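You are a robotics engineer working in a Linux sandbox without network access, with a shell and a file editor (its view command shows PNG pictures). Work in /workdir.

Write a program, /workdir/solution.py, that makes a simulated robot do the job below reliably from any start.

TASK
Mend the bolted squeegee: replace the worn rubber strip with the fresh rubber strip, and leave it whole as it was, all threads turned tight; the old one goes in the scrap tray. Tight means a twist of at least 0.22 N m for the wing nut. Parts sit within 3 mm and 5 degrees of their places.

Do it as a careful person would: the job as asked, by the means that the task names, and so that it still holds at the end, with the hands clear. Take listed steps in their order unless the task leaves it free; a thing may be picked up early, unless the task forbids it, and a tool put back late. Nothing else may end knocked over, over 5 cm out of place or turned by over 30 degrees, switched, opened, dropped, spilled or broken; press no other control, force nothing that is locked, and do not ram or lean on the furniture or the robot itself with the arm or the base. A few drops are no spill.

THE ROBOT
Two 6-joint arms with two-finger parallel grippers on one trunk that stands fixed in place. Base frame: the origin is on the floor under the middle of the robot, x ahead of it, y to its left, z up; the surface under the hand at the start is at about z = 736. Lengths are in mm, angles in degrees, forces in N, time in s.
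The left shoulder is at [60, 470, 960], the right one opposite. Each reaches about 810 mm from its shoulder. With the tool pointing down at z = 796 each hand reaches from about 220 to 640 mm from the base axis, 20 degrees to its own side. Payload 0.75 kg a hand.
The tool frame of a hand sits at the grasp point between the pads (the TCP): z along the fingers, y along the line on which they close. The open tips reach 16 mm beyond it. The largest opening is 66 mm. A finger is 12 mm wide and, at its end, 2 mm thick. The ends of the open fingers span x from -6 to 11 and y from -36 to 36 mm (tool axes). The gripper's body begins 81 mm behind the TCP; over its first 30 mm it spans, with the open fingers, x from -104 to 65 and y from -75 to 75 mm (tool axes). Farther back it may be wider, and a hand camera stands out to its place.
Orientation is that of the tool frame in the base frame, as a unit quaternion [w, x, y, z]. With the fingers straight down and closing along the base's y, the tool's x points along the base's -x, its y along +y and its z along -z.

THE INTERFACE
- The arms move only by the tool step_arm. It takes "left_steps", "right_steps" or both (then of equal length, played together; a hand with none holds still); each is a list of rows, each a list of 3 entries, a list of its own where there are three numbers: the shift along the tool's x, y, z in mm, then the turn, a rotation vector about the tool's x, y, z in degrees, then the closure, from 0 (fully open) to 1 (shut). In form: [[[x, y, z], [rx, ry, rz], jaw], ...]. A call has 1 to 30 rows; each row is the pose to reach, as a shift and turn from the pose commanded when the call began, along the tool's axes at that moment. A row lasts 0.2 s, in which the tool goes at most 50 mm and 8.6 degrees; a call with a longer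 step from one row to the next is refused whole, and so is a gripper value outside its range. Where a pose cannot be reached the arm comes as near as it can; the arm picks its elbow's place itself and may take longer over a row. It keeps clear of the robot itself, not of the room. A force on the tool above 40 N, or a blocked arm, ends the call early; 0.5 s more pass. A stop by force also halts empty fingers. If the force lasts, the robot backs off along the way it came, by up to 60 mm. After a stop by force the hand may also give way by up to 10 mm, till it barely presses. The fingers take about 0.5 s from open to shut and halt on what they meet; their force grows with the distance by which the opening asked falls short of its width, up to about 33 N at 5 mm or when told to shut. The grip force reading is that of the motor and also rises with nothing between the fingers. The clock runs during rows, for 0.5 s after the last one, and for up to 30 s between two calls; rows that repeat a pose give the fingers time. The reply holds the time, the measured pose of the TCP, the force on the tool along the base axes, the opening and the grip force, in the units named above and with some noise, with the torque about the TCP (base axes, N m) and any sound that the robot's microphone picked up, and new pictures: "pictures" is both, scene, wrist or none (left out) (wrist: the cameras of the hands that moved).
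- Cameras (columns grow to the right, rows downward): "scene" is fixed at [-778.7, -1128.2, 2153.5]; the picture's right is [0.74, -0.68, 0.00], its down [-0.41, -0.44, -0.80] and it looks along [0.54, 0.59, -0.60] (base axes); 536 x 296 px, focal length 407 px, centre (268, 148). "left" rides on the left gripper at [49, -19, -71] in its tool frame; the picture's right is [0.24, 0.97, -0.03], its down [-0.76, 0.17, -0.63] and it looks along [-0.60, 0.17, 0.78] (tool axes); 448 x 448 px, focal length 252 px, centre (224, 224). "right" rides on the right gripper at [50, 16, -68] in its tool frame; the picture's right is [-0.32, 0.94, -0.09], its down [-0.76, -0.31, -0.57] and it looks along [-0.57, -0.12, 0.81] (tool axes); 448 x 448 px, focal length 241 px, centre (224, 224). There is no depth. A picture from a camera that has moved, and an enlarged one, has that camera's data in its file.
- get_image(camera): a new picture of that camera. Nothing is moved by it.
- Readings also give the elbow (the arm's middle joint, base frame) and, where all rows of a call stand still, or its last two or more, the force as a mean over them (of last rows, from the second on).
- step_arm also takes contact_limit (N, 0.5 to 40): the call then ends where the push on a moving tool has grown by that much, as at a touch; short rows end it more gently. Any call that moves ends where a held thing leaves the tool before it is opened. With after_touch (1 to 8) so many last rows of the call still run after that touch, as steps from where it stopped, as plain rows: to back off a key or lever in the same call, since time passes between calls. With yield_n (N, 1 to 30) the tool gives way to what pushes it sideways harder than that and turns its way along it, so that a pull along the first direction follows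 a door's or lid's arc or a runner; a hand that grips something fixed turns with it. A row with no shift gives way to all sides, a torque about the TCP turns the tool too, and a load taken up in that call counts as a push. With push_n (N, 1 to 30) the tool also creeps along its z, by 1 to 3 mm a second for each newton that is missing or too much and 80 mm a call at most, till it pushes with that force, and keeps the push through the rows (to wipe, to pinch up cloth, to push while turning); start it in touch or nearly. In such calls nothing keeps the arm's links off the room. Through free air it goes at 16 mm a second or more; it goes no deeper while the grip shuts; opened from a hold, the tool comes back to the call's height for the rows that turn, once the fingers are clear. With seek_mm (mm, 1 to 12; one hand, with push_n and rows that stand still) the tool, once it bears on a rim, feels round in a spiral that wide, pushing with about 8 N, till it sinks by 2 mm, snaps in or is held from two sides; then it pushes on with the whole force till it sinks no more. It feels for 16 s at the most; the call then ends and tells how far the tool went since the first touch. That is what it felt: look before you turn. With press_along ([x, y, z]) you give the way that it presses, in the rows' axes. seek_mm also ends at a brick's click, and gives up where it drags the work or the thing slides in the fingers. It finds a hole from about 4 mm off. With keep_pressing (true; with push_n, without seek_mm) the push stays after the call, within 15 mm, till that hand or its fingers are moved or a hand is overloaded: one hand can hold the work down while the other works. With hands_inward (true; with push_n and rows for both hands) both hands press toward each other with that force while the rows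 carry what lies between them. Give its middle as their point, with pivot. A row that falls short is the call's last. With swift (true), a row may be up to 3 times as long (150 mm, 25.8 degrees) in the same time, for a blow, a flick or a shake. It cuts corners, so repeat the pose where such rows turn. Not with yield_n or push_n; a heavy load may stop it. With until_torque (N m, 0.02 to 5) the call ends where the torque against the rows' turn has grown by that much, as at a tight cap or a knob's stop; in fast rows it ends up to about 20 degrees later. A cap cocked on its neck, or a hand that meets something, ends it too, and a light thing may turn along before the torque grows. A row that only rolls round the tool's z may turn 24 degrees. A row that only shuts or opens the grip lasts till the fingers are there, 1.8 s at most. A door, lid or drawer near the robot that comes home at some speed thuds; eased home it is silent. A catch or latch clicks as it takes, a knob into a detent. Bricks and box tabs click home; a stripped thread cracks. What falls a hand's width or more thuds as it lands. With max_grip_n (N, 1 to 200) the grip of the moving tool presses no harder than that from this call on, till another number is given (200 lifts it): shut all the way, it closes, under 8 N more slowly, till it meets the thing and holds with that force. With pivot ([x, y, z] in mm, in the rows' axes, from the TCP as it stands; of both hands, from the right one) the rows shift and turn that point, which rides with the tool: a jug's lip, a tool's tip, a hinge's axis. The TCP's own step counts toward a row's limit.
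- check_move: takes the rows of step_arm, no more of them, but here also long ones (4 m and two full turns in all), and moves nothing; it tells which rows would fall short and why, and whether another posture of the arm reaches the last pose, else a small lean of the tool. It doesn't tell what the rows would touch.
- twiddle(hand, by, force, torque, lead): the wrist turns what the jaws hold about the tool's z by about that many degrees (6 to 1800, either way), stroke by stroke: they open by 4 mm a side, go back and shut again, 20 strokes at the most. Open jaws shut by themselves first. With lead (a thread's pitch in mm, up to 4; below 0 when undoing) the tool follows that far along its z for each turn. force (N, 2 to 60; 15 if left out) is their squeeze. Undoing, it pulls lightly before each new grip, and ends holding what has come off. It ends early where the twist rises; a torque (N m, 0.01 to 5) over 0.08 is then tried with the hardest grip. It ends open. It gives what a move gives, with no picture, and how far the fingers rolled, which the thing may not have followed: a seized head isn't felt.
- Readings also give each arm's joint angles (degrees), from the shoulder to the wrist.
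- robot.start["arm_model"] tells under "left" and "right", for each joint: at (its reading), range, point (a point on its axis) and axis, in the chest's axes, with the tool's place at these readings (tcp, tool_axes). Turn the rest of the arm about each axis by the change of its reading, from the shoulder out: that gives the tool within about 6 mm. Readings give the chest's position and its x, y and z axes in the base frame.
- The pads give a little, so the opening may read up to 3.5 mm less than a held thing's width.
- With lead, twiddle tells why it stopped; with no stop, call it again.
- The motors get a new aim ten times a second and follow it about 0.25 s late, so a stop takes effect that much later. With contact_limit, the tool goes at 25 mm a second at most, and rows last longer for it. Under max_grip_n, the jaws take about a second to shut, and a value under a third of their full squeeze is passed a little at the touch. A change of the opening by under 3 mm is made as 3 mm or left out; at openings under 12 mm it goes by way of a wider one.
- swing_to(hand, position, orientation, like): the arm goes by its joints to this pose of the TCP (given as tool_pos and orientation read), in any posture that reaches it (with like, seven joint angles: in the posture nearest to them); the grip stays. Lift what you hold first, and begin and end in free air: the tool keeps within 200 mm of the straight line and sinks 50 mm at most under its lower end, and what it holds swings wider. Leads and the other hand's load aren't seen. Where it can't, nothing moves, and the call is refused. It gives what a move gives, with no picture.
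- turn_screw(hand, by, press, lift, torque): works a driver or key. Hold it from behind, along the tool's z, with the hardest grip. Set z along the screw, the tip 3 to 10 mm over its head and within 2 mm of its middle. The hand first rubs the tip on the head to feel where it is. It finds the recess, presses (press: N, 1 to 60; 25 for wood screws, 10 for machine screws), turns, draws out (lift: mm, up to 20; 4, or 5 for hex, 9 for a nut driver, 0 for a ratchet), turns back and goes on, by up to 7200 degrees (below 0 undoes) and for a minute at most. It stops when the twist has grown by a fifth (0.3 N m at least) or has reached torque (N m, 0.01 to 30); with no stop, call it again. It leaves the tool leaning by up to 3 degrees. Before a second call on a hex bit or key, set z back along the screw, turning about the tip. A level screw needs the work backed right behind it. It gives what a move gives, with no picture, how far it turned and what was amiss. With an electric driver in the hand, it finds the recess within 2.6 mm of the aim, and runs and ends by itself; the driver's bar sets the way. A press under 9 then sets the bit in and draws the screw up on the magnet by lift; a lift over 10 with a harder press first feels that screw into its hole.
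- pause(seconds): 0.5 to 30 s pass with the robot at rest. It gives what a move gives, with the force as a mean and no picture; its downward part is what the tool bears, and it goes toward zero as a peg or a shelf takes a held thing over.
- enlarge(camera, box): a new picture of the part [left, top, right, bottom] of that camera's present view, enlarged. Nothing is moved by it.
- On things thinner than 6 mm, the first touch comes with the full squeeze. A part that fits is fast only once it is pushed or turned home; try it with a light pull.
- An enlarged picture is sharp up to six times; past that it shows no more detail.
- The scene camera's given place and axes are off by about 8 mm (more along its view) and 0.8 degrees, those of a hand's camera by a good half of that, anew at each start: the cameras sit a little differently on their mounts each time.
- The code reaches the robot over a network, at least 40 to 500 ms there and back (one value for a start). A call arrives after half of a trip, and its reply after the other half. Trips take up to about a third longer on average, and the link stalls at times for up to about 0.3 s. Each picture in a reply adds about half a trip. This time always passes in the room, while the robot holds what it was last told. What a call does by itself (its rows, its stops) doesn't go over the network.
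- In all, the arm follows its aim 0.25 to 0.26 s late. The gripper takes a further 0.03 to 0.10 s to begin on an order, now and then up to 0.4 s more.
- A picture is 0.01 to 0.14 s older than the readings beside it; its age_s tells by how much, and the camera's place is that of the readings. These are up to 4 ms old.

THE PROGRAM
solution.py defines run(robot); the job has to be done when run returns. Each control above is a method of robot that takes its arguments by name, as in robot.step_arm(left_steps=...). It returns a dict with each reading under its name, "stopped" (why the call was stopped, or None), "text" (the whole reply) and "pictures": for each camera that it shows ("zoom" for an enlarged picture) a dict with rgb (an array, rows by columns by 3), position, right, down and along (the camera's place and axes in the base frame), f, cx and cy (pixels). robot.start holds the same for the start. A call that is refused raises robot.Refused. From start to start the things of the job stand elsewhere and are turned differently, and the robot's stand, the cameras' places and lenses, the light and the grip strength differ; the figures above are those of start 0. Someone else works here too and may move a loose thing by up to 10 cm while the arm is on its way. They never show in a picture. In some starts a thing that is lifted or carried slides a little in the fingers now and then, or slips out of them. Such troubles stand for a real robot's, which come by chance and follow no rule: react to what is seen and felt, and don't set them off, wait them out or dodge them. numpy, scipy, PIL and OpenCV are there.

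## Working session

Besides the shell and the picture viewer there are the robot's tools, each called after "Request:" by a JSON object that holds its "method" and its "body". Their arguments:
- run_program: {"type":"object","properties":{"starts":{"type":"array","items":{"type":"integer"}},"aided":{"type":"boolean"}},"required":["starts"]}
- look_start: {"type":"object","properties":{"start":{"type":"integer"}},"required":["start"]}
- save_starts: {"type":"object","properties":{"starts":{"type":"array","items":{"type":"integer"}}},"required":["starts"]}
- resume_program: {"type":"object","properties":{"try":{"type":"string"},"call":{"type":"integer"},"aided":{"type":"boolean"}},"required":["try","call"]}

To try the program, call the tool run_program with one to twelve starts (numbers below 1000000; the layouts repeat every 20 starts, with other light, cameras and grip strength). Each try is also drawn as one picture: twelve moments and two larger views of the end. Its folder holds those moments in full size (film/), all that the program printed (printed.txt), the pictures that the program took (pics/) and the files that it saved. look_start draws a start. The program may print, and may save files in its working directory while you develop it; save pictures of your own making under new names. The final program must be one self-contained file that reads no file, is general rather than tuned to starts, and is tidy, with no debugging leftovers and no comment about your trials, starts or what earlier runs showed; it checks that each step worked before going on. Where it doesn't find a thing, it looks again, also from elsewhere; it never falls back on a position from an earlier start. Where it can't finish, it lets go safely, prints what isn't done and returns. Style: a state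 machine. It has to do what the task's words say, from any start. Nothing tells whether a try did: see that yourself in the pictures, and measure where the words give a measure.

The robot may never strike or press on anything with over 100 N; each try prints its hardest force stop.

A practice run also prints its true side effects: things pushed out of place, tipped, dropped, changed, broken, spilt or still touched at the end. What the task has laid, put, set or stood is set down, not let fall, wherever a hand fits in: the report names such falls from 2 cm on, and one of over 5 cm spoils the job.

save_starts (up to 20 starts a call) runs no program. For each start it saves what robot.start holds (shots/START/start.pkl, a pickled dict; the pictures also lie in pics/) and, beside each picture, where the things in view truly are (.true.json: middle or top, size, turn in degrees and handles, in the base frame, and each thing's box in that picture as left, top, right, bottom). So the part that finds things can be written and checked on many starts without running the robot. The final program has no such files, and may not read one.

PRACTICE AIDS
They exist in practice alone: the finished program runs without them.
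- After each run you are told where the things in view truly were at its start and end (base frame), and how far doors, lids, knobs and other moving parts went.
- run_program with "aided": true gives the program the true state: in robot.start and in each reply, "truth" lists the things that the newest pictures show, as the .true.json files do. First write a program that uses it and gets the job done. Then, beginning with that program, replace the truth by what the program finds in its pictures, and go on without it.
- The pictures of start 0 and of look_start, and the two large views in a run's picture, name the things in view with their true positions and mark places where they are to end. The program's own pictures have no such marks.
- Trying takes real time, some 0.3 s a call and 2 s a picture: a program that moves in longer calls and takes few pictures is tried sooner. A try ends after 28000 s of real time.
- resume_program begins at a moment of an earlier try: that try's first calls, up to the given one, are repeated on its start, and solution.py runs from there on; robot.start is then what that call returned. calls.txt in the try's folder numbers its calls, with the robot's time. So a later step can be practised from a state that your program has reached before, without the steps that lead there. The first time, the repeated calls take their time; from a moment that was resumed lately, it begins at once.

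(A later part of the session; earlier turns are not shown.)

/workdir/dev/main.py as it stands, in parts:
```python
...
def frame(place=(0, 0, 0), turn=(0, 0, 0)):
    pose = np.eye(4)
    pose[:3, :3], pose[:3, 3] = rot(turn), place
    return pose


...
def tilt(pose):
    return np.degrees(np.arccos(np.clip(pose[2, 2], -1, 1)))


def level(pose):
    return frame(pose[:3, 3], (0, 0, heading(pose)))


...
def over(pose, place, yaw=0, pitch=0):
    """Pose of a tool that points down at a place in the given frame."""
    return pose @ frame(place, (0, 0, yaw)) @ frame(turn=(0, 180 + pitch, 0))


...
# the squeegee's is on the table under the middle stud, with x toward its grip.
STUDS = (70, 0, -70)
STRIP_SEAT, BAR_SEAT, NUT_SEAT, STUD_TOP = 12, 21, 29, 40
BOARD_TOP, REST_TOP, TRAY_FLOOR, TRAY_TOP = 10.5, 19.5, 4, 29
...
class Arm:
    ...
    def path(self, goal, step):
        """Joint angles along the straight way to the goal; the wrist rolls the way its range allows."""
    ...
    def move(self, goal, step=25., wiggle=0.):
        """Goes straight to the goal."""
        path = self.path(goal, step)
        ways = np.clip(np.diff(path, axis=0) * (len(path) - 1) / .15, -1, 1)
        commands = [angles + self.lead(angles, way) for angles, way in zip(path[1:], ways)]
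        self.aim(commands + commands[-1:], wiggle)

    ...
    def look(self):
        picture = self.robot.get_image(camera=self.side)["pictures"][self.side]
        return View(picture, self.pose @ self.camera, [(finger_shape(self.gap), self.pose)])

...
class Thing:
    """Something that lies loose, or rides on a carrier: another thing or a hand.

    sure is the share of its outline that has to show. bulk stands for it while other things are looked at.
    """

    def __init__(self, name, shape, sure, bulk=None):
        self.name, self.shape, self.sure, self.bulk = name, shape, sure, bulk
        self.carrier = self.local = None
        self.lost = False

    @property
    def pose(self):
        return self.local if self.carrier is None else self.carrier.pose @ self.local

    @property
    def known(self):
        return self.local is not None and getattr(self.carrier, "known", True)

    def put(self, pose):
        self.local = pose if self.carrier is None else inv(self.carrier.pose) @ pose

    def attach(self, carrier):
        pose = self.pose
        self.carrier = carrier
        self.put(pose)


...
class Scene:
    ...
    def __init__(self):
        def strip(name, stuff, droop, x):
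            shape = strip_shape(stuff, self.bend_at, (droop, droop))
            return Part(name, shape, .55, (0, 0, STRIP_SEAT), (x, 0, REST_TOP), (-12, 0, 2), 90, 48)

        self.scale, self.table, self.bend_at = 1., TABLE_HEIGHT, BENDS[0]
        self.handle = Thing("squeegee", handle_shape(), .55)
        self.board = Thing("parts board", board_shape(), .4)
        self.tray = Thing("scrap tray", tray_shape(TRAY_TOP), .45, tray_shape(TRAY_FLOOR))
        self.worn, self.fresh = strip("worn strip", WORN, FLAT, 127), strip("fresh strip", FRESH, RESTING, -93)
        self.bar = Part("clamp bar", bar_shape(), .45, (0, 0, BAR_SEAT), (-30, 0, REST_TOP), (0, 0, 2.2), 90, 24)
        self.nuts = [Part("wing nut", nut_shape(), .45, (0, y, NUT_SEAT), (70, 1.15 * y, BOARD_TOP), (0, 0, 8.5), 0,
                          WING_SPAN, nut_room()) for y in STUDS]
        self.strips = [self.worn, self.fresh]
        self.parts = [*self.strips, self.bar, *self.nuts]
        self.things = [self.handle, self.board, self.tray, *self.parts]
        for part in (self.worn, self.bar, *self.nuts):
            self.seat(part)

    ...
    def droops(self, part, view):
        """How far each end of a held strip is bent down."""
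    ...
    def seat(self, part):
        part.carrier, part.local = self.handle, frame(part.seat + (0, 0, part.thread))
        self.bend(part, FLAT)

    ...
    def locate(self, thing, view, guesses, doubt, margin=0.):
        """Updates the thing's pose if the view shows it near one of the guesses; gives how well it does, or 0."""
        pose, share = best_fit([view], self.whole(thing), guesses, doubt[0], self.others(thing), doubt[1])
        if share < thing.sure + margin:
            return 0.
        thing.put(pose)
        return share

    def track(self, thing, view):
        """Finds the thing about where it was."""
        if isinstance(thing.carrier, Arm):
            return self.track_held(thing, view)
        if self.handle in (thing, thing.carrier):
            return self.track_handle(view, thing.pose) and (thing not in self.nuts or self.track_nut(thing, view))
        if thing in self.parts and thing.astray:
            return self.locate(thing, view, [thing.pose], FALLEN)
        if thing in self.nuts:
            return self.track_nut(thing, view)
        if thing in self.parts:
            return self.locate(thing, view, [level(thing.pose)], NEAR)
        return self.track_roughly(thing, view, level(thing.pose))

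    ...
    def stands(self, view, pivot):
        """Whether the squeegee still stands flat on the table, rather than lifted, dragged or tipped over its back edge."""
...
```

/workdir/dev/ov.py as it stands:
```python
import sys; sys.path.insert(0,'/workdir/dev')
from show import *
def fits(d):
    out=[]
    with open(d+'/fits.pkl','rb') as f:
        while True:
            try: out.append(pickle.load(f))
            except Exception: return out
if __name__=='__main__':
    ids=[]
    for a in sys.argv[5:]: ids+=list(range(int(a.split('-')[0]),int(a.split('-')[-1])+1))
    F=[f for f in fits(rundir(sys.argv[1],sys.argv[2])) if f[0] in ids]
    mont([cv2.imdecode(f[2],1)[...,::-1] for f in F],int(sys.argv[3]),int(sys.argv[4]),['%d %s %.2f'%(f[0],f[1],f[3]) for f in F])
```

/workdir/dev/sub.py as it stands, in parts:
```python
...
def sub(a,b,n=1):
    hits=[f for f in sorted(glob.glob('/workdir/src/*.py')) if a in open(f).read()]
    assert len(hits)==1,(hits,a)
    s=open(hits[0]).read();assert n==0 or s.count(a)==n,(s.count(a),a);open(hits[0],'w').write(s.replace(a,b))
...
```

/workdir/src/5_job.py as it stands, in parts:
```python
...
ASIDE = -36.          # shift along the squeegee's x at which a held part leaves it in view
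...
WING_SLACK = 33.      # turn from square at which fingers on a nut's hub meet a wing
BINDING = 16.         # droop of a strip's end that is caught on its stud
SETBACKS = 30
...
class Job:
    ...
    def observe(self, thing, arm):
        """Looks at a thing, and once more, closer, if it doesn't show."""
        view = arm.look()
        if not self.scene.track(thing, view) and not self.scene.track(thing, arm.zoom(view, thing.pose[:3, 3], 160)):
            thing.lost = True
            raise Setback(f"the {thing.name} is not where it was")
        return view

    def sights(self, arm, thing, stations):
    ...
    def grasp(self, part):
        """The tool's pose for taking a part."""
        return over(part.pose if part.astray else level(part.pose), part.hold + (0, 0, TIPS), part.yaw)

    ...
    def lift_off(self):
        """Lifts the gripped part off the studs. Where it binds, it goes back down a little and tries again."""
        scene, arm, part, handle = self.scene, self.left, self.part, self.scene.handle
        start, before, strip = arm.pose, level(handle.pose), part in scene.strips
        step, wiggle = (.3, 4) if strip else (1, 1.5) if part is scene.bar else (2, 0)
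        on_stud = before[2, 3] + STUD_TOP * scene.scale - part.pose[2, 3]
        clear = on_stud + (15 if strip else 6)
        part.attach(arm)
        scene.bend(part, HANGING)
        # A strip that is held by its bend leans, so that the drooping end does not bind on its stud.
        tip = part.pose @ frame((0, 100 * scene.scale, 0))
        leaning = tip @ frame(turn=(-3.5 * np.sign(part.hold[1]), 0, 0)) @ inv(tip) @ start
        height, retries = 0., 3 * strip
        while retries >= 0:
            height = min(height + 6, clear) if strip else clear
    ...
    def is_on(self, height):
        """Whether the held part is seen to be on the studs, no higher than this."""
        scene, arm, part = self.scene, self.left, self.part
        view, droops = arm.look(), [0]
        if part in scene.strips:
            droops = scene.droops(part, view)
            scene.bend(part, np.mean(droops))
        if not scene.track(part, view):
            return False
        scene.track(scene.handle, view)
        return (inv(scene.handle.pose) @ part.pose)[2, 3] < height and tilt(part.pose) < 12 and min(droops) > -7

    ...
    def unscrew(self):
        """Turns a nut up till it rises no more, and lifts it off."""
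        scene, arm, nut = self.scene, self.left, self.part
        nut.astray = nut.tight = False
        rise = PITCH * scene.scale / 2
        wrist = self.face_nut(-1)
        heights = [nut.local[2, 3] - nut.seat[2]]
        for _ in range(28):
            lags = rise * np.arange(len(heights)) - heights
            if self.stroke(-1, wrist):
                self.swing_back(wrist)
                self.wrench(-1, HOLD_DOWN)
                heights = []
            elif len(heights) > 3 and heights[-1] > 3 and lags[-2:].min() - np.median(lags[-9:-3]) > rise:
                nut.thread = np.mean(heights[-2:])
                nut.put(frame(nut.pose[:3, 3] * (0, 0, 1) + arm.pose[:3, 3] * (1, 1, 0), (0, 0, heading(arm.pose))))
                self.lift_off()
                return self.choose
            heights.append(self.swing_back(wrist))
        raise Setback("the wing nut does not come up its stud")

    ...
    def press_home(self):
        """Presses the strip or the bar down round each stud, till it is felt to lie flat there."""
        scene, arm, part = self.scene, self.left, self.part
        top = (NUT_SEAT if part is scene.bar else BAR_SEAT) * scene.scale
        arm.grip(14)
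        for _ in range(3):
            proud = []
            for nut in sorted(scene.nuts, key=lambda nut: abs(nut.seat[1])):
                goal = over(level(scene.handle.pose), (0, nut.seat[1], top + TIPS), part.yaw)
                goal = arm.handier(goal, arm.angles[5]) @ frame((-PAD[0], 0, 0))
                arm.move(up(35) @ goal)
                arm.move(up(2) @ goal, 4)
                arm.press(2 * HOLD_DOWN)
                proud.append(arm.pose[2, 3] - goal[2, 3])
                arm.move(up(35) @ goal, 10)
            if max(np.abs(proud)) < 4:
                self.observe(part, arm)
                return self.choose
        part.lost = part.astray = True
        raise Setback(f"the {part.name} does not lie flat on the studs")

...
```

```bash
cd /workdir; sed -n 305,325p src/5_job.py; cat dev/harness.py; cat dev/sub.py; cat dev/lg.py dev/raw.py dev/mm.py; ls runs
```

```text
                    self.withdraw(self.right)
        dismantling = scene.worn.carrier is handle
        if dismantling:
            due = next(part for part in (*scene.nuts, scene.bar, scene.worn) if part.carrier is handle)
        else:
            due = next((part for part in scene.parts if not self.done(part)), None)
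        self.part = self.held(self.right) or self.held(self.left) or next((part for part in scene.parts if part.astray), due)

        if self.part is None:
            return self.inspect
        if self.part.carrier is self.right:
            return self.scrap
        if self.part.carrier is self.left:
            if self.part is not due or self.part.lost or self.part.astray or norm(self.shortfall(handle)) > 15:
                return self.park
            return self.hand_over if due is scene.worn else self.fit_on
        if self.shortfall(handle).any() or self.shortfall(self.part).any():
            return self.draw_near
        if self.part.carrier is handle and self.part in scene.nuts:
            return self.unscrew if dismantling or self.part.astray else self.screw_on
        return self.pick
import sys,pickle,time,traceback,os,types,io
sys.path.insert(0,'/workdir/dev')
from base import Log
import numpy as np, cv2
import main as M
from main import inv,rotvec,heading,level,error,apply
np.set_printoptions(precision=1,suppress=True,linewidth=220)
STATES='survey survey_tray unscrew pick park hand_over scrap fit_on screw_on tighten finish recover draw_near stand_up press_home inspect give_up'.split()
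def overlay(view,solids,pose,others,k=2):
    im=cv2.resize(view.rgb.astype(np.uint8),None,fx=k,fy=k,interpolation=cv2.INTER_CUBIC)
    try:
        P,px,n,a,b=view.edges(solids,pose,others,3);seen,w=view.match(px,n,a,b,3);good=(w>.3)&(abs(((seen-px)*n).sum(1))<1.2)
        for p,g in zip(px,good): cv2.circle(im,tuple(np.round(((p+.5)*k-.5)*8).astype(int)),9,(0,255,255) if g else (255,0,0),-1,cv2.LINE_AA,3)
    except Exception: pass
    return im
class P(pickle.Pickler):
    def persistent_id(s,o): return 'robot' if isinstance(o,Log) else None
def go(robot,resume=None,exp=None):
    real=sys.stdout;sys.stdout=open('out.txt','w',buffering=1);R=Log(robot);G={};os.makedirs('st',exist_ok=True);fits=open('fits.pkl','wb')
    def wrap(cls,name,after):
        f=getattr(cls,name)
        def g(*a,**k):
            n=R.n;r=f(*a,**k);after(r,n,*a,**k);return r
        g.__name__=name;setattr(cls,name,g)
    wrap(M.Arm,'move',lambda r,n,s,goal,*a,**k:print(R.n,s.side[0],'move',goal[:3,3],'err',error(s.pose,goal),'q5',round(s.angles[5])))
    wrap(M.Arm,'settle',lambda r,n,s,goal,*a,**k:R.n>n and print(R.n,s.side[0],'settle',R.n-n,error(s.pose,goal)))
    wrap(M.Arm,'grip',lambda r,n,s,o,*a,**k:print(R.n,s.side[0],'grip',round(o),s.gap))
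    wrap(M.Arm,'roll',lambda r,n,s,o,*a,**k:print(R.n,'roll',round(o),'q5',round(s.angles[5]),'STOP' if r else '',s.pose[:3,3],s.gap))
    wrap(M.Arm,'dip',lambda r,n,s,goal,*a,**k:print(R.n,'dip',error(s.pose,goal)))
    wrap(M.Scene,'droops',lambda r,n,*a:print(R.n,'droop',r))
    wrap(M.Arm,'press',lambda r,n,s,o,*a,**k:print(R.n,'press',o,s.pose[:3,3]))
    wrap(M.Arm,'find_camera',lambda r,n,s:print(R.n,'camera',r,s.camera[:3,3]))
    wrap(M,'calibrate',lambda r,n,*a:print('CAL',r[0],round(r[1],3),'left over',round(r[3],2)))
    def bf(r,n,views,solids,guesses,*a): G['fit']=(r,views,solids,guesses,a)
    wrap(M,'best_fit',bf)
    def loc(r,n,s,thing,view,*a,**k):
        (pose,share),views,solids,guesses,st=G['fit']
        if pose is None: print(R.n,'  SEE',thing.name,'no guess');return
        g=min(guesses,key=lambda g:np.abs(error(g,pose)).sum())
        print(R.n,'  SEE',thing.name,'%.2f'%share,'' if r else 'FAIL',pose[:3,3],'h %.1f'%heading(pose),'d',error(g,pose),('loc '+str(thing.local[:3,3])) if thing.carrier else '')
        pickle.dump((R.n,thing.name,cv2.imencode('.jpg',overlay(views[0],solids,pose,st[1])[...,::-1],[1,80])[1],share,pose,views[0].eye,guesses,st[0],st[2:],[[([(x.points.astype('f4'),x.stuff,x.traced) for x in so],T) for so,T in B] for B in([(solids,pose)],st[1],views[0].fingers)]),fits);fits.flush()
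    wrap(M.Scene,'locate',loc)
    get=R.get_image
    def gi(**k):
        o=get(**k)
        if 'truth' in o: print(R.n,'    true',' '.join('%s%s/%.0f/%s'%(x['name'][:2],[round(c) for c in x['centre']],x['yaw'],x.get('tilt')) for x in o['truth'] if x['name'][:2] in('wi','cl','fr','wo','bo')))
        return o
    R.get_image=gi
    for name in STATES:
        if hasattr(M.Job,name):
            def mk(name,f):
                def g(s,*a):
                    print(R.n,'=== STATE',name,s.part and s.part.name)
                    with open(f'st/{R.n}.pkl','wb') as h: P(h).dump((s.__dict__,name))
                    try: return f(s,*a)
                    except M.Setback as e: print(R.n,'!!! SETBACK',name,e);real.write(f'{R.n} {name}: {str(e)[4:40]}; ');raise
                g.__name__=name;return g
            setattr(M.Job,name,mk(name,getattr(M.Job,name)))
    if resume:
        u=pickle.Unpickler(open(resume,'rb'));u.persistent_load=lambda i:R;d,name=u.load();R.n=int(os.path.basename(resume)[:-4])
        M.Job.__init__=lambda s,r:s.__dict__.update(d);sv=M.Job.survey
        def first(s): M.Job.survey=sv;return getattr(s,name)
        M.Job.survey=first
    t=time.process_time();M.SETBACKS=int(open('/workdir/dev/limit').read())
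    try:
        if exp:
            import importlib;j=M.Job(R);importlib.import_module(exp).go(j,R)
        else: M.run(R)
    except Exception: traceback.print_exc(file=sys.stdout);real.write("")
    print('END cpu',time.process_time()-t);real.write(os.popen('tail -n 2 out.txt | head -n 1').read()[:60])
import glob
def sub(a,b,n=1):
    hits=[f for f in sorted(glob.glob('/workdir/src/*.py')) if a in open(f).read()]
    assert len(hits)==1,(hits,a)
    s=open(hits[0]).read();assert n==0 or s.count(a)==n,(s.count(a),a);open(hits[0],'w').write(s.replace(a,b))
def method(name,text,indent=4):
    import re
    pat=re.compile(r'^'+' '*indent+r'def '+name+r'\(.*?(?=^ {0,%d}[^\s]|\Z)'%indent,re.S|re.M)
    hits=[f for f in sorted(glob.glob('/workdir/src/*.py')) if pat.search(open(f).read())]
    assert len(hits)==1,(hits,name)
    s=open(hits[0]).read();assert len(pat.findall(s))==1,name
    old=pat.search(s).group(0);tail=old[len(old.rstrip('\n')):]
    open(hits[0],'w').write(pat.sub(lambda m:(text.strip('\n')+tail) if text.strip() else '',s))
import sys,glob,re
d=glob.glob(f'/workdir/runs/{int(sys.argv[1]):03d}_start{sys.argv[2]}')[0];a,b=map(int,sys.argv[3].split('-'));keep=sys.argv[4].split(',') if len(sys.argv)>4 else []
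for l in open(d+'/out.txt'):
    m=re.match(r'(\d+) ',l)
    if m and a<=int(m.group(1))<=b:
        if '  true' in l:
            t=[x for x in re.findall(r'\w\w\[.*?\]/\S+',l) if x[:2] in keep]
            if t: print('     ',*t)
        else: print(re.sub(r' +',' ',l.rstrip())[:230])
import sys; sys.path.insert(0,'/workdir/dev')
from show import *
L=load(rundir(sys.argv[1],sys.argv[2]));a,b=map(int,sys.argv[3].split('-'));h=sys.argv[4] if len(sys.argv)>4 else 'left'
for i in range(a,b+1):
    n,kw,o,t=L[i]
    if 't' in o: print(i,n[:5],o['t'],o[h+'_tool_pos'],'F',o[h+'_ft_force'],'T',o[h+'_wrist_torque'],'gap',o[h+'_finger_gap'],o[h+'_finger_force'],'q5',o[h+'_joint angles'][-1],o['stopped'] or '',{k:v for k,v in o.items() if not k.startswith(('left_','right_','chest')) and k not in('t','text','truth','pictures','stopped')} or '')
# mm.py cols size run:start:ids[o] ...   (o = overlay)
import sys; sys.path.insert(0,'/workdir/dev')
from ov import *
ims=[];lab=[]
for a in sys.argv[3:]:
    r,s,ids=a.split(':');o=ids.endswith('o');ids=ids.rstrip('o')
    ids=[i for x in ids.split(',') for i in range(int(x.split('-')[0]),int(x.split('-')[-1])+1)];d=rundir(r,s)
    if o:
        for f in fits(d):
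            if f[0] in ids: ims.append(cv2.imdecode(f[2],1)[...,::-1]);lab.append('s%s %d %s %.2f'%(s,f[0],f[1],f[3]))
    else:
        for x in pics(d):
            if x[0] in ids: ims.append(x[2]['rgb']);lab.append(f's{s} {x[0]}')
mont(ims,int(sys.argv[1]),int(sys.argv[2]),lab)
037_start21
037_start22
037_start23
037_start24
037_start26
037_start27
037_start29
037_start34
044_start21
044_start22
044_start23
044_start25
044_start30
044_start31
044_start32
044_start33
```

```bash
cd /workdir; python3 dev/raw.py 44 32 676-696
```

```text
676 step_ 1086.5 [394.6, 231.3, 802.3] F [-0.8, 0.4, 1.7] T [-0.08, -0.24, -0.03] gap 34.2 28.8 q5 151.5  {"left joints allow a turn about the tool's z of": [320.0, -20.0]}
677 step_ 1087.7 [391.7, 233.0, 799.1] F [1.1, 0.1, 1.9] T [0.17, 0.3, 0.06] gap 34.2 29.0 q5 151.2  {"left joints allow a turn about the tool's z of": [320.0, -20.0]}
678 step_ 1088.9 [393.3, 232.0, 801.4] F [-0.3, 0.4, -7.2] T [-0.24, -0.21, 0.03] gap 34.2 29.1 q5 151.2  {"left joints allow a turn about the tool's z of": [320.0, -20.0]}
680 step_ 1090.7 [394.2, 230.9, 799.6] F [-2.6, 2.9, 1.4] T [0.0, 0.04, 0.07] gap 34.2 28.8 q5 151.0  {"left joints allow a turn about the tool's z of": [320.0, -20.0]}
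681 step_ 1091.8 [396.0, 229.4, 799.7] F [5.2, -3.1, -2.6] T [-0.26, -0.25, -0.01] gap 34.2 29.1 q5 150.8  {"left joints allow a turn about the tool's z of": [320.0, -20.0]}
682 step_ 1092.9 [394.6, 230.5, 799.6] F [3.3, -3.6, -3.0] T [-0.2, -0.25, 0.01] gap 34.2 28.9 q5 150.8  {"left joints allow a turn about the tool's z of": [320.0, -20.0]}
683 step_ 1095.2 [392.4, 232.3, 793.8] F [-3.0, 1.6, 2.6] T [-0.13, -0.24, -0.01] gap 34.2 28.5 q5 151.2  {"left joints allow a turn about the tool's z of": [320.0, -20.0]}
684 step_ 1096.4 [391.8, 232.5, 793.0] F [7.3, -5.4, 8.0] T [0.28, 0.23, 0.04] gap 34.2 29.1 q5 151.2  {"left joints allow a turn about the tool's z of": [320.0, -20.0]}
685 step_ 1097.3 [391.8, 232.5, 793.0] F [3.0, -1.7, 6.6] T [0.07, -0.02, 0.04] gap 34.2 28.4 q5 149.5  {"left joints allow a turn about the tool's z of": [320.0, -20.0]}
686 step_ 1098.4 [391.8, 232.5, 792.9] F [3.6, -3.9, 8.0] T [0.28, 0.22, -0.04] gap 34.2 28.8 q5 153.1  {"left joints allow a turn about the tool's z of": [330.0, -20.0]}
687 step_ 1099.3 [391.8, 232.6, 792.9] F [4.2, -3.4, 6.8] T [0.05, 0.0, 0.07] gap 34.2 29.1 q5 149.2  {"left joints allow a turn about the tool's z of": [320.0, -20.0]}
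688 step_ 1100.3 [391.8, 232.5, 792.8] F [7.7, -5.0, 8.4] T [0.22, 0.35, 0.05] gap 34.2 28.9 q5 151.2  {"left joints allow a turn about the tool's z of": [320.0, -20.0]}
689 step_ 1102.6 [391.4, 232.4, 792.2] F [5.7, -4.6, 8.8] T [0.03, 0.03, 0.07] gap 34.2 28.9 q5 6.2  {"left joints allow a turn about the tool's z of": [180.0, -170.0]}
690 step_ 1105.5 [390.6, 232.8, 792.1] F [0.0, -1.0, 9.6] T [-0.36, -0.22, 0.14] gap 34.2 28.7 q5 -138.7  {"left joints allow a turn about the tool's z of": [30.0, -310.0]}
691 step_ 1106.6 [390.6, 232.8, 792.2] F [2.2, -0.6, 2.3] T [-0.02, 0.05, -0.03] gap 34.2 28.6 q5 -138.8  {"left joints allow a turn about the tool's z of": [30.0, -310.0]}
693 step_ 1109.5 [390.7, 232.9, 792.3] F [2.9, -2.0, -0.7] T [0.06, 0.18, 0.04] gap 47.2 0.1 q5 -138.8  {"left joints allow a turn about the tool's z of": [30.0, -310.0]}
694 step_ 1111.4 [390.2, 234.0, 833.0] F [-1.3, 0.5, -7.7] T [-0.16, -0.33, -0.03] gap 47.2 0.1 q5 -138.9  {"left joints allow a turn about the tool's z of": [30.0, -310.0]}
695 step_ 1116.2 [393.7, 232.3, 824.0] F [-2.2, 2.1, 2.6] T [0.13, 0.24, 0.04] gap 47.2 0.0 q5 8.4  {"left joints allow a turn about the tool's z of": [180.0, -160.0]}
696 step_ 1117.9 [393.3, 232.3, 821.7] F [-8.7, 5.9, 2.4] T [0.06, 0.02, -0.09] gap 47.2 0.1 q5 37.9  {"left joints allow a turn about the tool's z of": [210.0, -130.0]}
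```

```bash
cd /workdir; python3 dev/lg.py 44 32 640-700 wi,cl,bo,fr | cut -c1-220; python3 dev/mm.py 3 448 44:32:675,679,692,697,698
```

```text
640 l grip 14 13.6
641 l move [387.4 154.1 810.7] err [ 0.4 -2. -0.3 0.2 -0.2 0.2] q5 -45
642 l move [387.4 154.1 777.7] err [ 0.6 -2.1 0.9 -0.5 -0.3 0.1] q5 -45
643 press 16.0 [386.6 156. 776.5]
644 l move [387.4 154.1 810.7] err [-0.3 -0.7 -2. -0.2 -0.1 -0.1] q5 -44
645 l move [385.8 227. 810.7] err [ 1.2 0.4 -3. -0.1 0. -0.2] q5 -51
646 l move [385.8 227. 777.7] err [ 0.9 -1.6 0.9 -0.1 -0.2 -0. ] q5 -52
647 press 16.0 [384.9 228.6 776.6]
648 l move [385.8 227. 810.7] err [-1.7 0.3 -1.3 0. 0.3 0. ] q5 -52
649 l move [389. 81.3 810.7] err [-0. -0. 1.1 0. 0. -0.4] q5 -38
650 l move [389. 81.3 777.7] err [ 1.9 -1.4 1.1 -0.5 -0.4 0. ] q5 -39
651 press 16.0 [386.9 82.8 776.4]
652 l move [389. 81.3 810.7] err [-0.4 0.3 -2. 0.1 0.4 0.1] q5 -39
      bo[426, 165, 754]/-88/0 fr[382, 164, 751]/-88/0 cl[395, 163, 760]/-88/0 wi[578, 563, 756]/88/0 wi[575, 480, 756]/-93/0 wi[569, 398, 756]/-92/0
653 SEE squeegee 0.67 FAIL [389. 158.7 728.7] h 1.0 d [ 1.6 0. -0.8 0.1 0.2 -0.3]
653 SEE squeegee 0.75 [389.1 159.1 729. ] h 0.7 d [ 1.7 0.5 -0.6 0. 0.3 -0.6]
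653 === STATE pick wing nut
654 l move [389.5 81. 829.2] err [ 0.2 -0.3 -2.5 0.2 0. 0. ] q5 -39
656 l move [573.3 558.1 829.2] err [-0.1 -1.3 0.1 -0.2 0.1 0.3] q5 -13
657 l move [573.3 558.1 794.2] err [ 1.1 0.1 1.7 -0.1 -0.1 -0.4] q5 -12
      bo[426, 165, 754]/-88/0 fr[382, 164, 751]/-88/0 cl[395, 163, 760]/-88/0 wi[578, 563, 756]/88/0 wi[575, 480, 756]/-93/0 wi[569, 398, 756]/-92/0
658 SEE wing nut 0.92 [574.3 558.3 740.2] h 176.6 d [ 1. 0.2 0.8 -0. 0.1 -0.4]
659 l move [574.3 558.3 785. ] err [ 1.1 0.2 1. -0.1 -0.1 0.1] q5 -13
660 l move [574.3 558.3 765. ] err [-0.7 0.5 1. 0.1 0.1 0.1] q5 -13
      bo[426, 165, 754]/-88/0 fr[382, 164, 751]/-88/0 cl[395, 163, 760]/-88/0 wi[578, 563, 756]/88/0 wi[575, 480, 756]/-93/0 wi[569, 398, 756]/-92/0
661 SEE wing nut 0.91 [573.1 558. 739.7] h 176.8 d [-1.2 -0.3 -0.5 -0.1 0. 0.2]
664 l settle 3 [ 0.3 -0.1 0.7 0.1 -0.4 -0. ]
665 l grip 0 34.2
666 l move [573.5 557.9 788.7] err [ 0.5 0.1 -0.6 -0. -0. 0. ] q5 -13
      bo[426, 165, 754]/-88/0 fr[382, 164, 751]/-88/0 cl[395, 163, 760]/-88/0 wi[578, 564, 782]/88/0 wi[575, 480, 756]/-93/0 wi[569, 398, 756]/-92/0
667 SEE wing nut 0.89 [573.7 558.5 764.8] h 176.5 d [ 1.1 0.6 -0.4 0.2 0.2 -0.3] loc [-0.8 0.8 24.4]
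667 === STATE fit_on wing nut
668 l move [573. 557.8 829.2] err [ 0.1 0.1 -1.7 0.1 0.1 0.1] q5 -13
669 l move [389.2 231.6 829.2] err [ 0.5 -0.1 0.4 -0.2 -0.1 0.1] q5 150
670 l move [389.2 231.6 813. ] err [ 0.8 -0.2 1.9 -0.3 -0.4 0.1] q5 150
      bo[426, 165, 754]/-88/0 fr[382, 164, 751]/-88/0 cl[395, 163, 760]/-88/0 wi[395, 237, 803]/-155/1 wi[575, 480, 756]/-93/0 wi[569, 398, 756]/-92/0
671 SEE wing nut 0.87 [387.7 231.9 787.4] h -66.4 d [ 0.4 -0.4 0.6 -0.4 -0.2 0.2] loc [-0.2 0.7 23.8]
      bo[426, 165, 754]/-88/0 fr[382, 164, 751]/-88/0 cl[395, 163, 760]/-88/0 wi[395, 237, 803]/-155/1 wi[575, 480, 756]/-93/0 wi[569, 398, 756]/-92/0
672 SEE squeegee 0.77 [387.4 158. 729.6] h 1.4 d [-1.7 -1.1 0.6 0. 0.4 0.7]
673 l move [386.3 230.7 805. ] err [ 1.6 -0.7 1.4 -0.3 0. 0.1] q5 151
674 l settle 1 [ 0.1 0.2 -0.6 0. 0.5 0.1]
      bo[426, 165, 754]/-88/0 fr[382, 164, 751]/-88/0 cl[395, 163, 760]/-88/0 wi[393, 236, 796]/-155/0 wi[575, 480, 756]/-93/0 wi[569, 398, 756]/-92/0
675 SEE wing nut 0.88 [385.9 230.3 780.2] h -65.8 d [ 0.2 -0.3 0.4 -0.2 0.2 0.1] loc [ 0.1 0.6 23.4]
675 SEE squeegee 0.76 [386.8 158.6 729.4] h 1.4 d [-0.5 0.6 -0.2 -0.1 0.6 -0. ]
678 l settle 3 [-0.2 -0.4 -0.3 0. -0.1 -0. ]
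      bo[426, 165, 754]/-88/0 fr[382, 164, 751]/-88/0 cl[395, 163, 760]/-88/0 wi[392, 237, 791]/-155/1 wi[575, 480, 756]/-93/0 wi[569, 398, 756]/-92/0
679 SEE wing nut 0.88 [385.3 231.7 775.4] h -65.8 d [ 0. -0.1 0.1 -0.1 0.1 0.1] loc [ 0.2 0.6 23.2]
679 SEE squeegee 0.82 [387.5 158.1 729.3] h 1.3 d [ 0.7 -0.5 -0.1 -0.1 0.6 -0.1]
682 l settle 3 [ 0.1 -0. 0.3 0.6 0. 0.1]
683 dip [ 1.4 -1.2 3. -0.1 -0.5 -0. ]
684 press 4.0 [384.3 232.5 790.3]
685 roll 2 q5 150 [384.2 232.5 790.3] 34.2
686 roll -4 q5 153 [384.2 232.5 790.2] 34.2
687 roll 4 q5 149 [384.2 232.6 790.3] 34.2
688 roll -2 q5 151 [384.2 232.5 790.1] 34.2
690 roll 291 q5 -139 [383.1 232.8 789.5] 34.2
691 press 0 [383. 232.8 789.6]
      bo[432, 171, 754]/-81/0 fr[389, 163, 751]/-81/0 cl[408, 169, 780]/-75/11 wi[390, 238, 782]/-84/2 wi[575, 480, 756]/-93/0 wi[569, 398, 756]/-92/0
692 SEE wing nut 0.84 [383.2 232.7 766.5] h 4.8 d [0.1 0.1 0.2 0.6 0.6 0.8] loc [ 0.3 0.5 23. ]
692 SEE squeegee 0.37 FAIL [390.2 160.9 728.8] h 6.5 d [ 2.7 2.8 -0.5 -0. 0. 5.3]
692 SEE squeegee 0.38 FAIL [390.6 160.7 729.1] h 6.8 d [ 3.2 2.6 -0.2 -0. 0. -1.5]
693 l grip 47 47.2
694 l move [383.1 232.9 829.7] err [ 0.5 -0.6 -0.5 0.1 0.2 0. ] q5 -139
694 === STATE screw_on wing nut
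696 l move [386.2 230.9 820.5] err [ 0.5 -0.9 1.6 -0.2 -0. -0. ] q5 38
      bo[432, 171, 754]/-82/0 fr[389, 165, 751]/-81/6 cl[419, 173, 765]/-67/8 wi[372, 224, 763]/-35/133 wi[575, 480, 756]/-93/0 wi[569, 398, 756]/-92/0
697 SEE squeegee 0.49 FAIL [393.6 161.3 729.4] h 8.0 d [6.1 3.2 0.1 0. 0.1 6.8]
697 SEE squeegee 0.49 FAIL [393.6 161.3 729.4] h 8.0 d [-2.7 2.6 0.1 0. 0.1 -0.2]
698 SEE squeegee 0.54 FAIL [393.4 161.4 729.3] h 7.9 d [ 6. 3.3 0. 0.1 -0. 6.7]
698 SEE squeegee 0.54 FAIL [393.4 161.4 729.3] h 7.9 d [-2.9 2.6 0. 0.1 -0. -0.3]
698 !!! SETBACK screw_on the wing nut is not where it was
698 === STATE recover wing nut
699 r grip 58 56.4
700 r move [ 300. -423.1 979.2] err [ 0.6 -0.6 0.5 0. -0.2 -0. ] q5 9
```

View /workdir/pics/m.png

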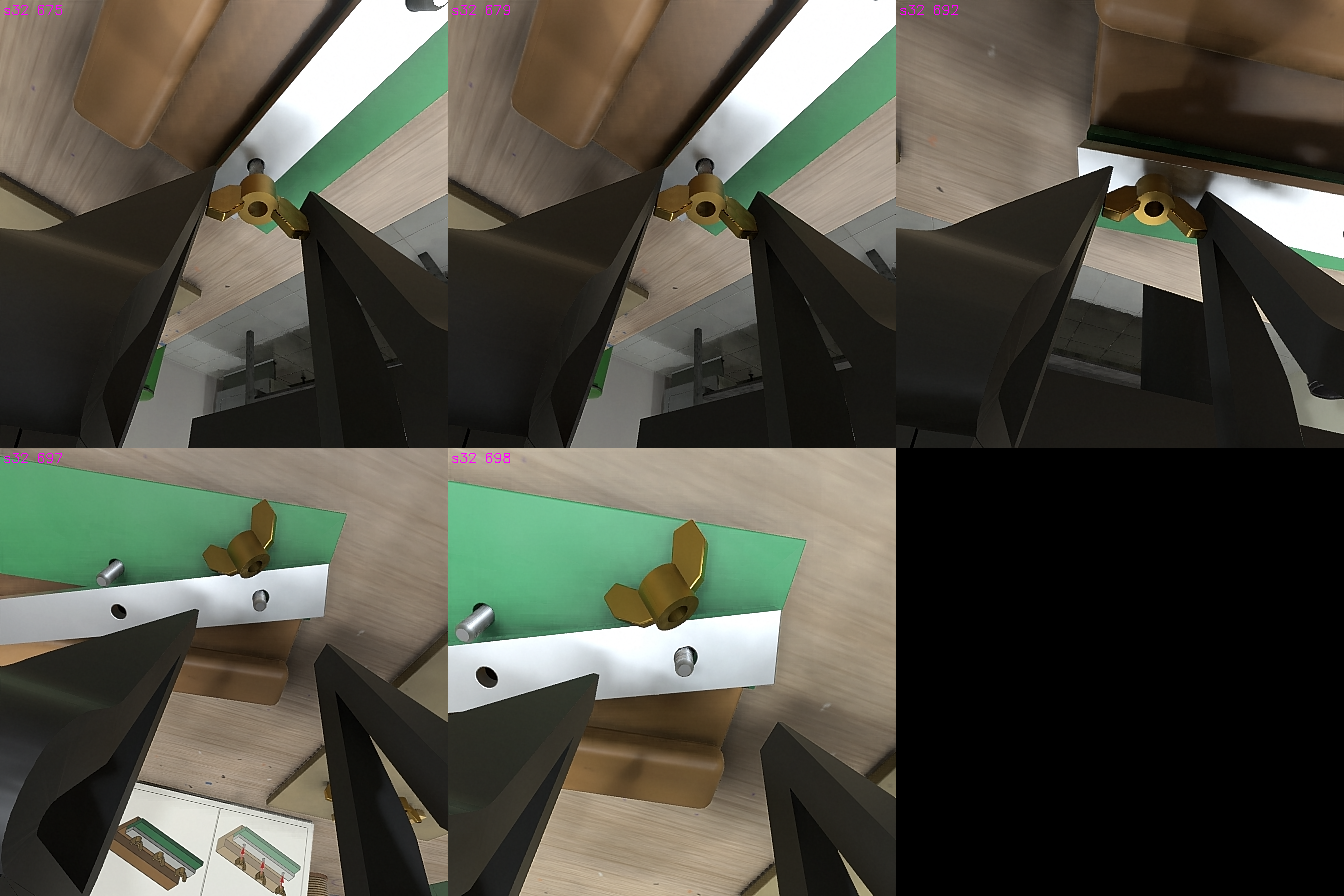

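```bash
cd /workdir; cat > dev/p1.py <<'EOF'
import sys; sys.path.insert(0,'/workdir/dev')
from sub import *
sub("STUDS = (70, 0, -70)\n","STUDS = (0, 70, -70)                       # the middle nut goes on first: it keeps the bar on all three\n")
sub("for nut in sorted(scene.nuts, key=lambda nut: abs(nut.seat[1])):","for nut in scene.nuts:")
sub("due = next(part for part in (*scene.nuts, scene.bar, scene.worn) if part.carrier is handle)","due = next(part for part in reversed(scene.parts) if part.carrier is handle)")
sub("(-12, 0, 2), 90, 48)","(-12, 0, 3), 90, 48)")
sub("(0, 0, 2.2), 90, 24)","(0, 0, 2.8), 90, 24)")
sub("""    @property
    def known(self):""","""    @property
    def leans(self):
        return tilt(self.pose) > 8

    @property
    def known(self):""")
sub("""        if thing in self.parts and thing.astray:
            return self.locate(thing, view, [thing.pose], FALLEN)""","""        if thing.leans:
            return self.locate(thing, view, [thing.pose], FALLEN)""")
sub("return over(part.pose if part.astray else level(part.pose)","return over(part.pose if part.leans else level(part.pose)")
sub("clear = on_stud + (15 if strip else 6)","clear = on_stud + (15 if strip else 10)")
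sub("""            view = arm.look()
            free = scene.stands(view, part.pose) and not (strip and max(scene.droops(part, view)) > BINDING)
            if free and strip and height == clear:
                # The strip hides most of the squeegee, so the last look is from aside.
                arm.move(frame(ASIDE * before[:3, 0]) @ arm.pose, 5)
""","""            view, sag = arm.look(), leaning[2, 3] + height - arm.pose[2, 3]
            free = scene.stands(view, part.pose) and (max(scene.droops(part, view)) <= BINDING if strip else sag < LADEN)
            if free and height == clear:
                # A part that still hangs on the studs would take the squeegee aside with it.
                arm.move(frame(ASIDE * (start if part in scene.nuts else before)[:3, 0]) @ arm.pose, 5)
""")
sub("BINDING = 16.  ","LADEN = 5.        # sag of an arm that bears the squeegee\nBINDING = 16.  ")
sub("""            lags = rise * np.arange(len(heights)) - heights
""","")
sub("lags[-2:].min() - np.median(lags[-9:-3]) > rise:","np.polyfit(range(4), heights[-4:], 1)[0] < .4 * rise:")
sub("""        if not scene.track(part, view):
            return False
        scene.track(scene.handle, view)
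""","""        if not scene.track(part, view) or not scene.track(scene.handle, view) and part in scene.nuts:
            return False
""")
EOF
python3 dev/p1.py; sed -i 's/^LADEN = 5\.        #/LADEN = 5.            #/' src/5_job.py; cat dev/lift.py | head -20; python3 dev/lift.py 44 | head -30; grep -n "SETBACK" runs/044_start3[013]/out.txt
```

```text
import sys,glob,re
# compact story of each lift of the worn strip: height:tilt/share/droop
for d in sorted(glob.glob(f'/workdir/runs/{int(sys.argv[1]):03d}_start*')):
    if len(sys.argv)>2 and d.split('start')[-1] not in sys.argv[2].split(','): continue
    on=False;sc=None
    for l in list(open(d+'/out.txt'))+['0 === STATE']:
        if l.startswith('CAL') and not sc: sc=l.split(']')[1].split()[0]
        if '=== STATE' in l:
            if on: print(d[-7:],sc,c,out)
            on='pick worn' in l;out='';c=l.split()[0];z0=None;z=0
        if not on: continue
        m=re.search(r'l move \[(.*?)\]',l)
        if m: z=float(m.group(1).split()[2])
        if 'grip 0' in l: z0=z
        if z0 is None: continue
        m=re.search(r'true.*bo\[.*?\]/\S+/(\d+)',l)
        if m: out+=' %d:%s°'%(round(z-z0),m.group(1))
        m=re.search(r'droops? (.*)',l)
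        if m: out+='d'+m.group(1).replace(' ','')
        if 'SETBACK' in l: out+=' BAD'
start21 1.049 583  5:0°d[6,6] 11:0°d[6,6] 17:0°d[6,6] 23:0°d[6,9] 29:0°d[6,9] 35:0°d[9,9] 41:0°d[12,9] 44:0°d[12,9] 40:0° 40:0° 40:0°
start23 0.943 511  10:0°d[9,0] 16:0°d[9,0] 22:0°d[6,0] 28:0°d[6,0] 34:0°d[6,0] 40:0°d[18,3] 28:3° 25:4° 22:1°d[15,0] 28:6° BAD
start23 0.943 562  10:0°d[9,0] 16:0°d[6,0] 22:0°d[6,0] 28:0°d[6,0] 34:0°d[6,0] 40:0°d[6,0] 45:0°d[6,0] 45:0° 45:0° 45:0°
start25 0.987 474  5:0°d[6,6] 11:0°d[6,9] 17:0°d[6,6] 23:0°d[3,9] 29:0°d[9,9] 35:0°d[9,9] 41:0°d[9,9] 42:0°d[9,9] 41:0° 41:0° 41:0°
start30 1.029 608  5:0°d[6,6] 11:0°d[9,9] 17:0°d[9,6] 23:0°d[6,9] 29:0°d[6,9] 35:0°d[6,9] 41:0°d[9,9] 43:0°d[9,9] 41:0° 41:0° 41:0°
start31 0.952 564  10:0°d[9,0] 16:0°d[9,0] 22:0°d[6,0] 28:0°d[6,0] 34:0°d[6,0] 40:0°d[6,0] 46:0°d[6,0] 48:0° 48:0° 48:0°
start32 1.04 480  5:0°d[6,6] 11:0°d[9,12] 17:0°d[6,12] 23:0°d[6,12] 29:0°d[6,12] 35:0°d[9,15] 41:0°d[9,15] 43:0°d[9,15] 44:0° 44:0° 44:0°
start33 1.037 457  7:0°d[6,6] 13:0°d[6,9] 19:0°d[6,6] 25:0°d[3,15] 31:0°d[9,12] 37:0°d[6,12] 43:0°d[9,12] 45:0°d[9,12] 44:0° 44:0° 44:0°
runs/044_start30/out.txt:1387:1179 !!! SETBACK fit_on the wing nut does not go onto the studs
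runs/044_start31/out.txt:868:741 !!! SETBACK fit_on the clamp bar does not go onto the studs
runs/044_start31/out.txt:910:780 !!! SETBACK fit_on the clamp bar does not go onto the studs
runs/044_start31/out.txt:952:819 !!! SETBACK fit_on the clamp bar does not go onto the studs
runs/044_start33/out.txt:773:622 !!! SETBACK fit_on the clamp bar does not go onto the studs
```

```bash
cd /workdir; python3 dev/lg.py 44 31 700-742 cl,bo | cut -c1-200; echo; python3 dev/lg.py 44 31 826-870 cl,bo | cut -c1-200 | head -50
```

```text
703 l settle 10 [-1.2 1. 0.2 0.9 0.4 -0.1]
      bo[394, 97, 765]/-70/0 cl[370, 86, 795]/-70/1
704 SEE clamp bar 0.91 [371.6 90.1 788.8] h 20.7 d [-0.1 0.1 0.1 0.1 0. 0. ] loc [ 4.8 0.2 18.5]
704 SEE squeegee 0.92 [370.2 90. 742.5] h 20.6 d [-0.2 -1.4 -0.4 0. 0. 0.1]
714 l settle 10 [-0.3 0.1 0.4 1.2 0.3 -0.2]
      bo[394, 97, 765]/-70/0 cl[369, 85, 790]/-70/1
715 SEE clamp bar 0.89 [370.5 89.5 784. ] h 20.8 d [ 0. -0. -0. 0. -0.1 -0. ] loc [ 4.7 0.2 18.5]
715 SEE squeegee 0.92 [370.1 90. 742.5] h 20.6 d [-0.1 -0. 0.1 0. -0. -0. ]
725 l settle 10 [ 0.4 -0.3 0. 1.4 0.4 -0. ]
726 dip [-0.1 0.3 -0.5 1. 0.3 -0.2]
727 l move [371.5 85.5 796.2] err [-0.8 1.1 -3.6 -0. 0.2 0.4] q5 -20
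728 press 4.0 [372.3 84.3 799.8]
729 roll 2 q5 -21 [372.4 84.4 799.8] 22.4
730 roll -4 q5 -19 [372.5 84.6 799.6] 22.4
731 roll 4 q5 -20 [372.3 84.5 799.6] 22.4
732 roll -2 q5 -21 [372.3 84.5 799.6] 22.4
733 l move [371.5 85.5 796.1] err [-1.1 1.1 -3.5 0.2 0. 0.2] q5 -20
734 press 4.0 [372.7 84.4 799.6]
735 roll 2 q5 -21 [372.5 84.4 799.6] 22.4
736 roll -4 q5 -19 [372.5 84.4 799.5] 22.4
737 roll 4 q5 -20 [372.2 84.3 799.5] 22.4
738 roll -2 q5 -21 [372.2 84.3 799.5] 22.4
      bo[394, 97, 765]/-70/0 cl[369, 85, 788]/-71/0
739 SEE clamp bar 0.92 [370.8 88.7 781.3] h 19.6 d [ 0. -0.1 0.4 0. 0. 0.1] loc [ 4.7 0.2 18.2]
739 SEE squeegee 0.92 [370.3 89.7 742.5] h 20.6 d [ 0.2 -0.3 -0.1 0.1 -0. 0. ]
740 l move [372.2 84.3 804.7] err [-1.2 0.7 -1.3 0.1 0.1 0.4] q5 -21
      bo[394, 97, 765]/-70/0 cl[370, 84, 794]/-71/0
741 SEE squeegee 0.92 [370.3 89.9 742.4] h 20.5 d [ 0. 0.2 -0. 0.1 -0. -0.1]
741 !!! SETBACK fit_on the clamp bar does not go onto the studs
741 === STATE recover clamp bar
742 r grip 54 52.1

      bo[394, 96, 765]/-70/0 cl[333, 74, 803]/-70/0
826 SEE squeegee 0.81 [371.3 90.4 742.2] h 20.7 d [ 0.9 0.5 -0.3 -0.2 0.1 0.1]
827 l move [372.7 85.8 807.8] err [ 0.6 -0.2 1.5 -0.2 -0.2 0.1] q5 -20
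      bo[394, 96, 765]/-70/0 cl[369, 86, 795]/-70/1
828 SEE clamp bar 0.89 [370.7 90.7 788.9] h 20.7 d [-0. -0. 0.1 0.1 0. 0. ] loc [ 5. 0.2 17.3]
828 SEE squeegee 0.92 [370.3 89.8 742.3] h 20.6 d [-0.9 -0.7 0.1 0. -0. -0.1]
834 l settle 6 [-0.2 0.2 0.1 -0.2 -0.3 0.1]
      bo[394, 96, 765]/-70/0 cl[369, 85, 791]/-70/1
835 SEE clamp bar 0.91 [370.5 89.6 784.3] h 20.5 d [ 0. -0.1 -0. 0. 0.1 -0. ] loc [ 4.9 0.2 17.4]
835 SEE squeegee 0.92 [370.5 89.8 742.6] h 20.6 d [ 0.1 0.1 0.3 0. -0.1 0. ]
842 l settle 7 [-0.1 0.1 -0.4 0. -0.3 -0. ]
843 dip [ 1.6 -2. 4.6 -1. -1. -0.1]
844 l move [371.8 85.3 790.1] err [ 1. -1.7 2.2 -0.1 -0.2 -0.4] q5 -19
      bo[394, 97, 765]/-70/0 cl[368, 87, 777]/-70/0
845 SEE clamp bar 0.93 [369.3 91.6 770.6] h 20.8 d [-0.1 0.1 0.1 -0.7 -0.4 -0.2] loc [ 5. 0.2 17.2]
845 SEE squeegee 0.87 [370.1 90.7 742.9] h 20.8 d [-0.4 0.9 0.2 -0.2 -0.1 0.2]
846 l move [371.7 85.9 784.4] err [ 0.7 -0.2 2.2 -0.1 -0.1 0.4] q5 -20
847 l move [371.7 85.9 780.1] err [-0.4 1. -1. 0.2 0.2 -0.7] q5 -18
848 l grip 35 35.1
849 l move [372.9 84.9 821.2] err [-0.5 -0.4 -1.6 0.1 -0. -0.1] q5 -18
849 === STATE press_home clamp bar
850 l grip 14 14.3
851 l move [371.7 86.5 821.5] err [ 0.9 -1.4 0. -0.3 -0.2 0.2] q5 -19
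852 l move [371.7 86.5 788.5] err [ 1.2 -0.3 -0.2 -0.2 -0.1 -0.3] q5 -19
853 press 16.0 [370.5 86.8 788.6]
854 l move [371.7 86.5 821.5] err [ 1.2 1.4 -0.5 -0.1 -0.1 0.1] q5 -19
855 l move [348.1 148.8 821.5] err [0.2 1.1 1. 0.1 0.2 0.3] q5 -22
856 l move [348.1 148.8 788.5] err [-0.4 0.5 -0.2 0.1 0.1 0. ] q5 -22
857 press 16.0 [348.4 148.4 788.5]
858 l move [348.1 148.8 821.5] err [-0.3 -0.2 0.4 0.2 0.2 0.1] q5 -22
859 l move [395.3 24.2 821.5] err [ 0.2 -3.5 0.6 0.1 0.1 -0.2] q5 -17
860 l move [395.3 24.2 788.5] err [-1.7 1. -2.1 0.6 0.5 -0.1] q5 -17
861 press 16.0 [396.6 23.2 788.5]
862 l move [395.3 24.2 821.5] err [-0.8 0.2 -1.5 0.4 0.3 0.2] q5 -17
      bo[395, 96, 765]/-70/0 cl[368, 86, 770]/-70/0
863 SEE squeegee 0.93 [370.5 90.1 742.5] h 21.0 d [ 0.4 -0.6 -0.4 -0. 0.2 0.2]
863 === STATE pick wing nut
864 l move [396.1 24. 842.9] err [ 0.1 -0.7 -0.5 0.1 -0. -0.1] q5 -17
866 l move [588.9 485.4 842.9] err [ 1.4 1.5 2.9 -0.2 -0.1 -0.1] q5 -3
867 l move [588.9 485.4 805.8] err [ 0.7 1.9 1.6 0. -0.1 0.2] q5 -3
      bo[395, 96, 765]/-70/0 cl[368, 86, 770]/-70/0
868 SEE wing nut 0.89 [588.9 485.2 751.5] h 178.5 d [-0. -0.1 -0.2 -0. -0. -1. ]
869 l move [588.9 485.2 795.6] err [ 2.2 0.8 4.5 0.2 -0.4 0. ] q5 -4
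870 l move [588.9 485.2 775.6] err [ 0.6 0.4 2.6 0. -0.5 0.1] q5 -4
```

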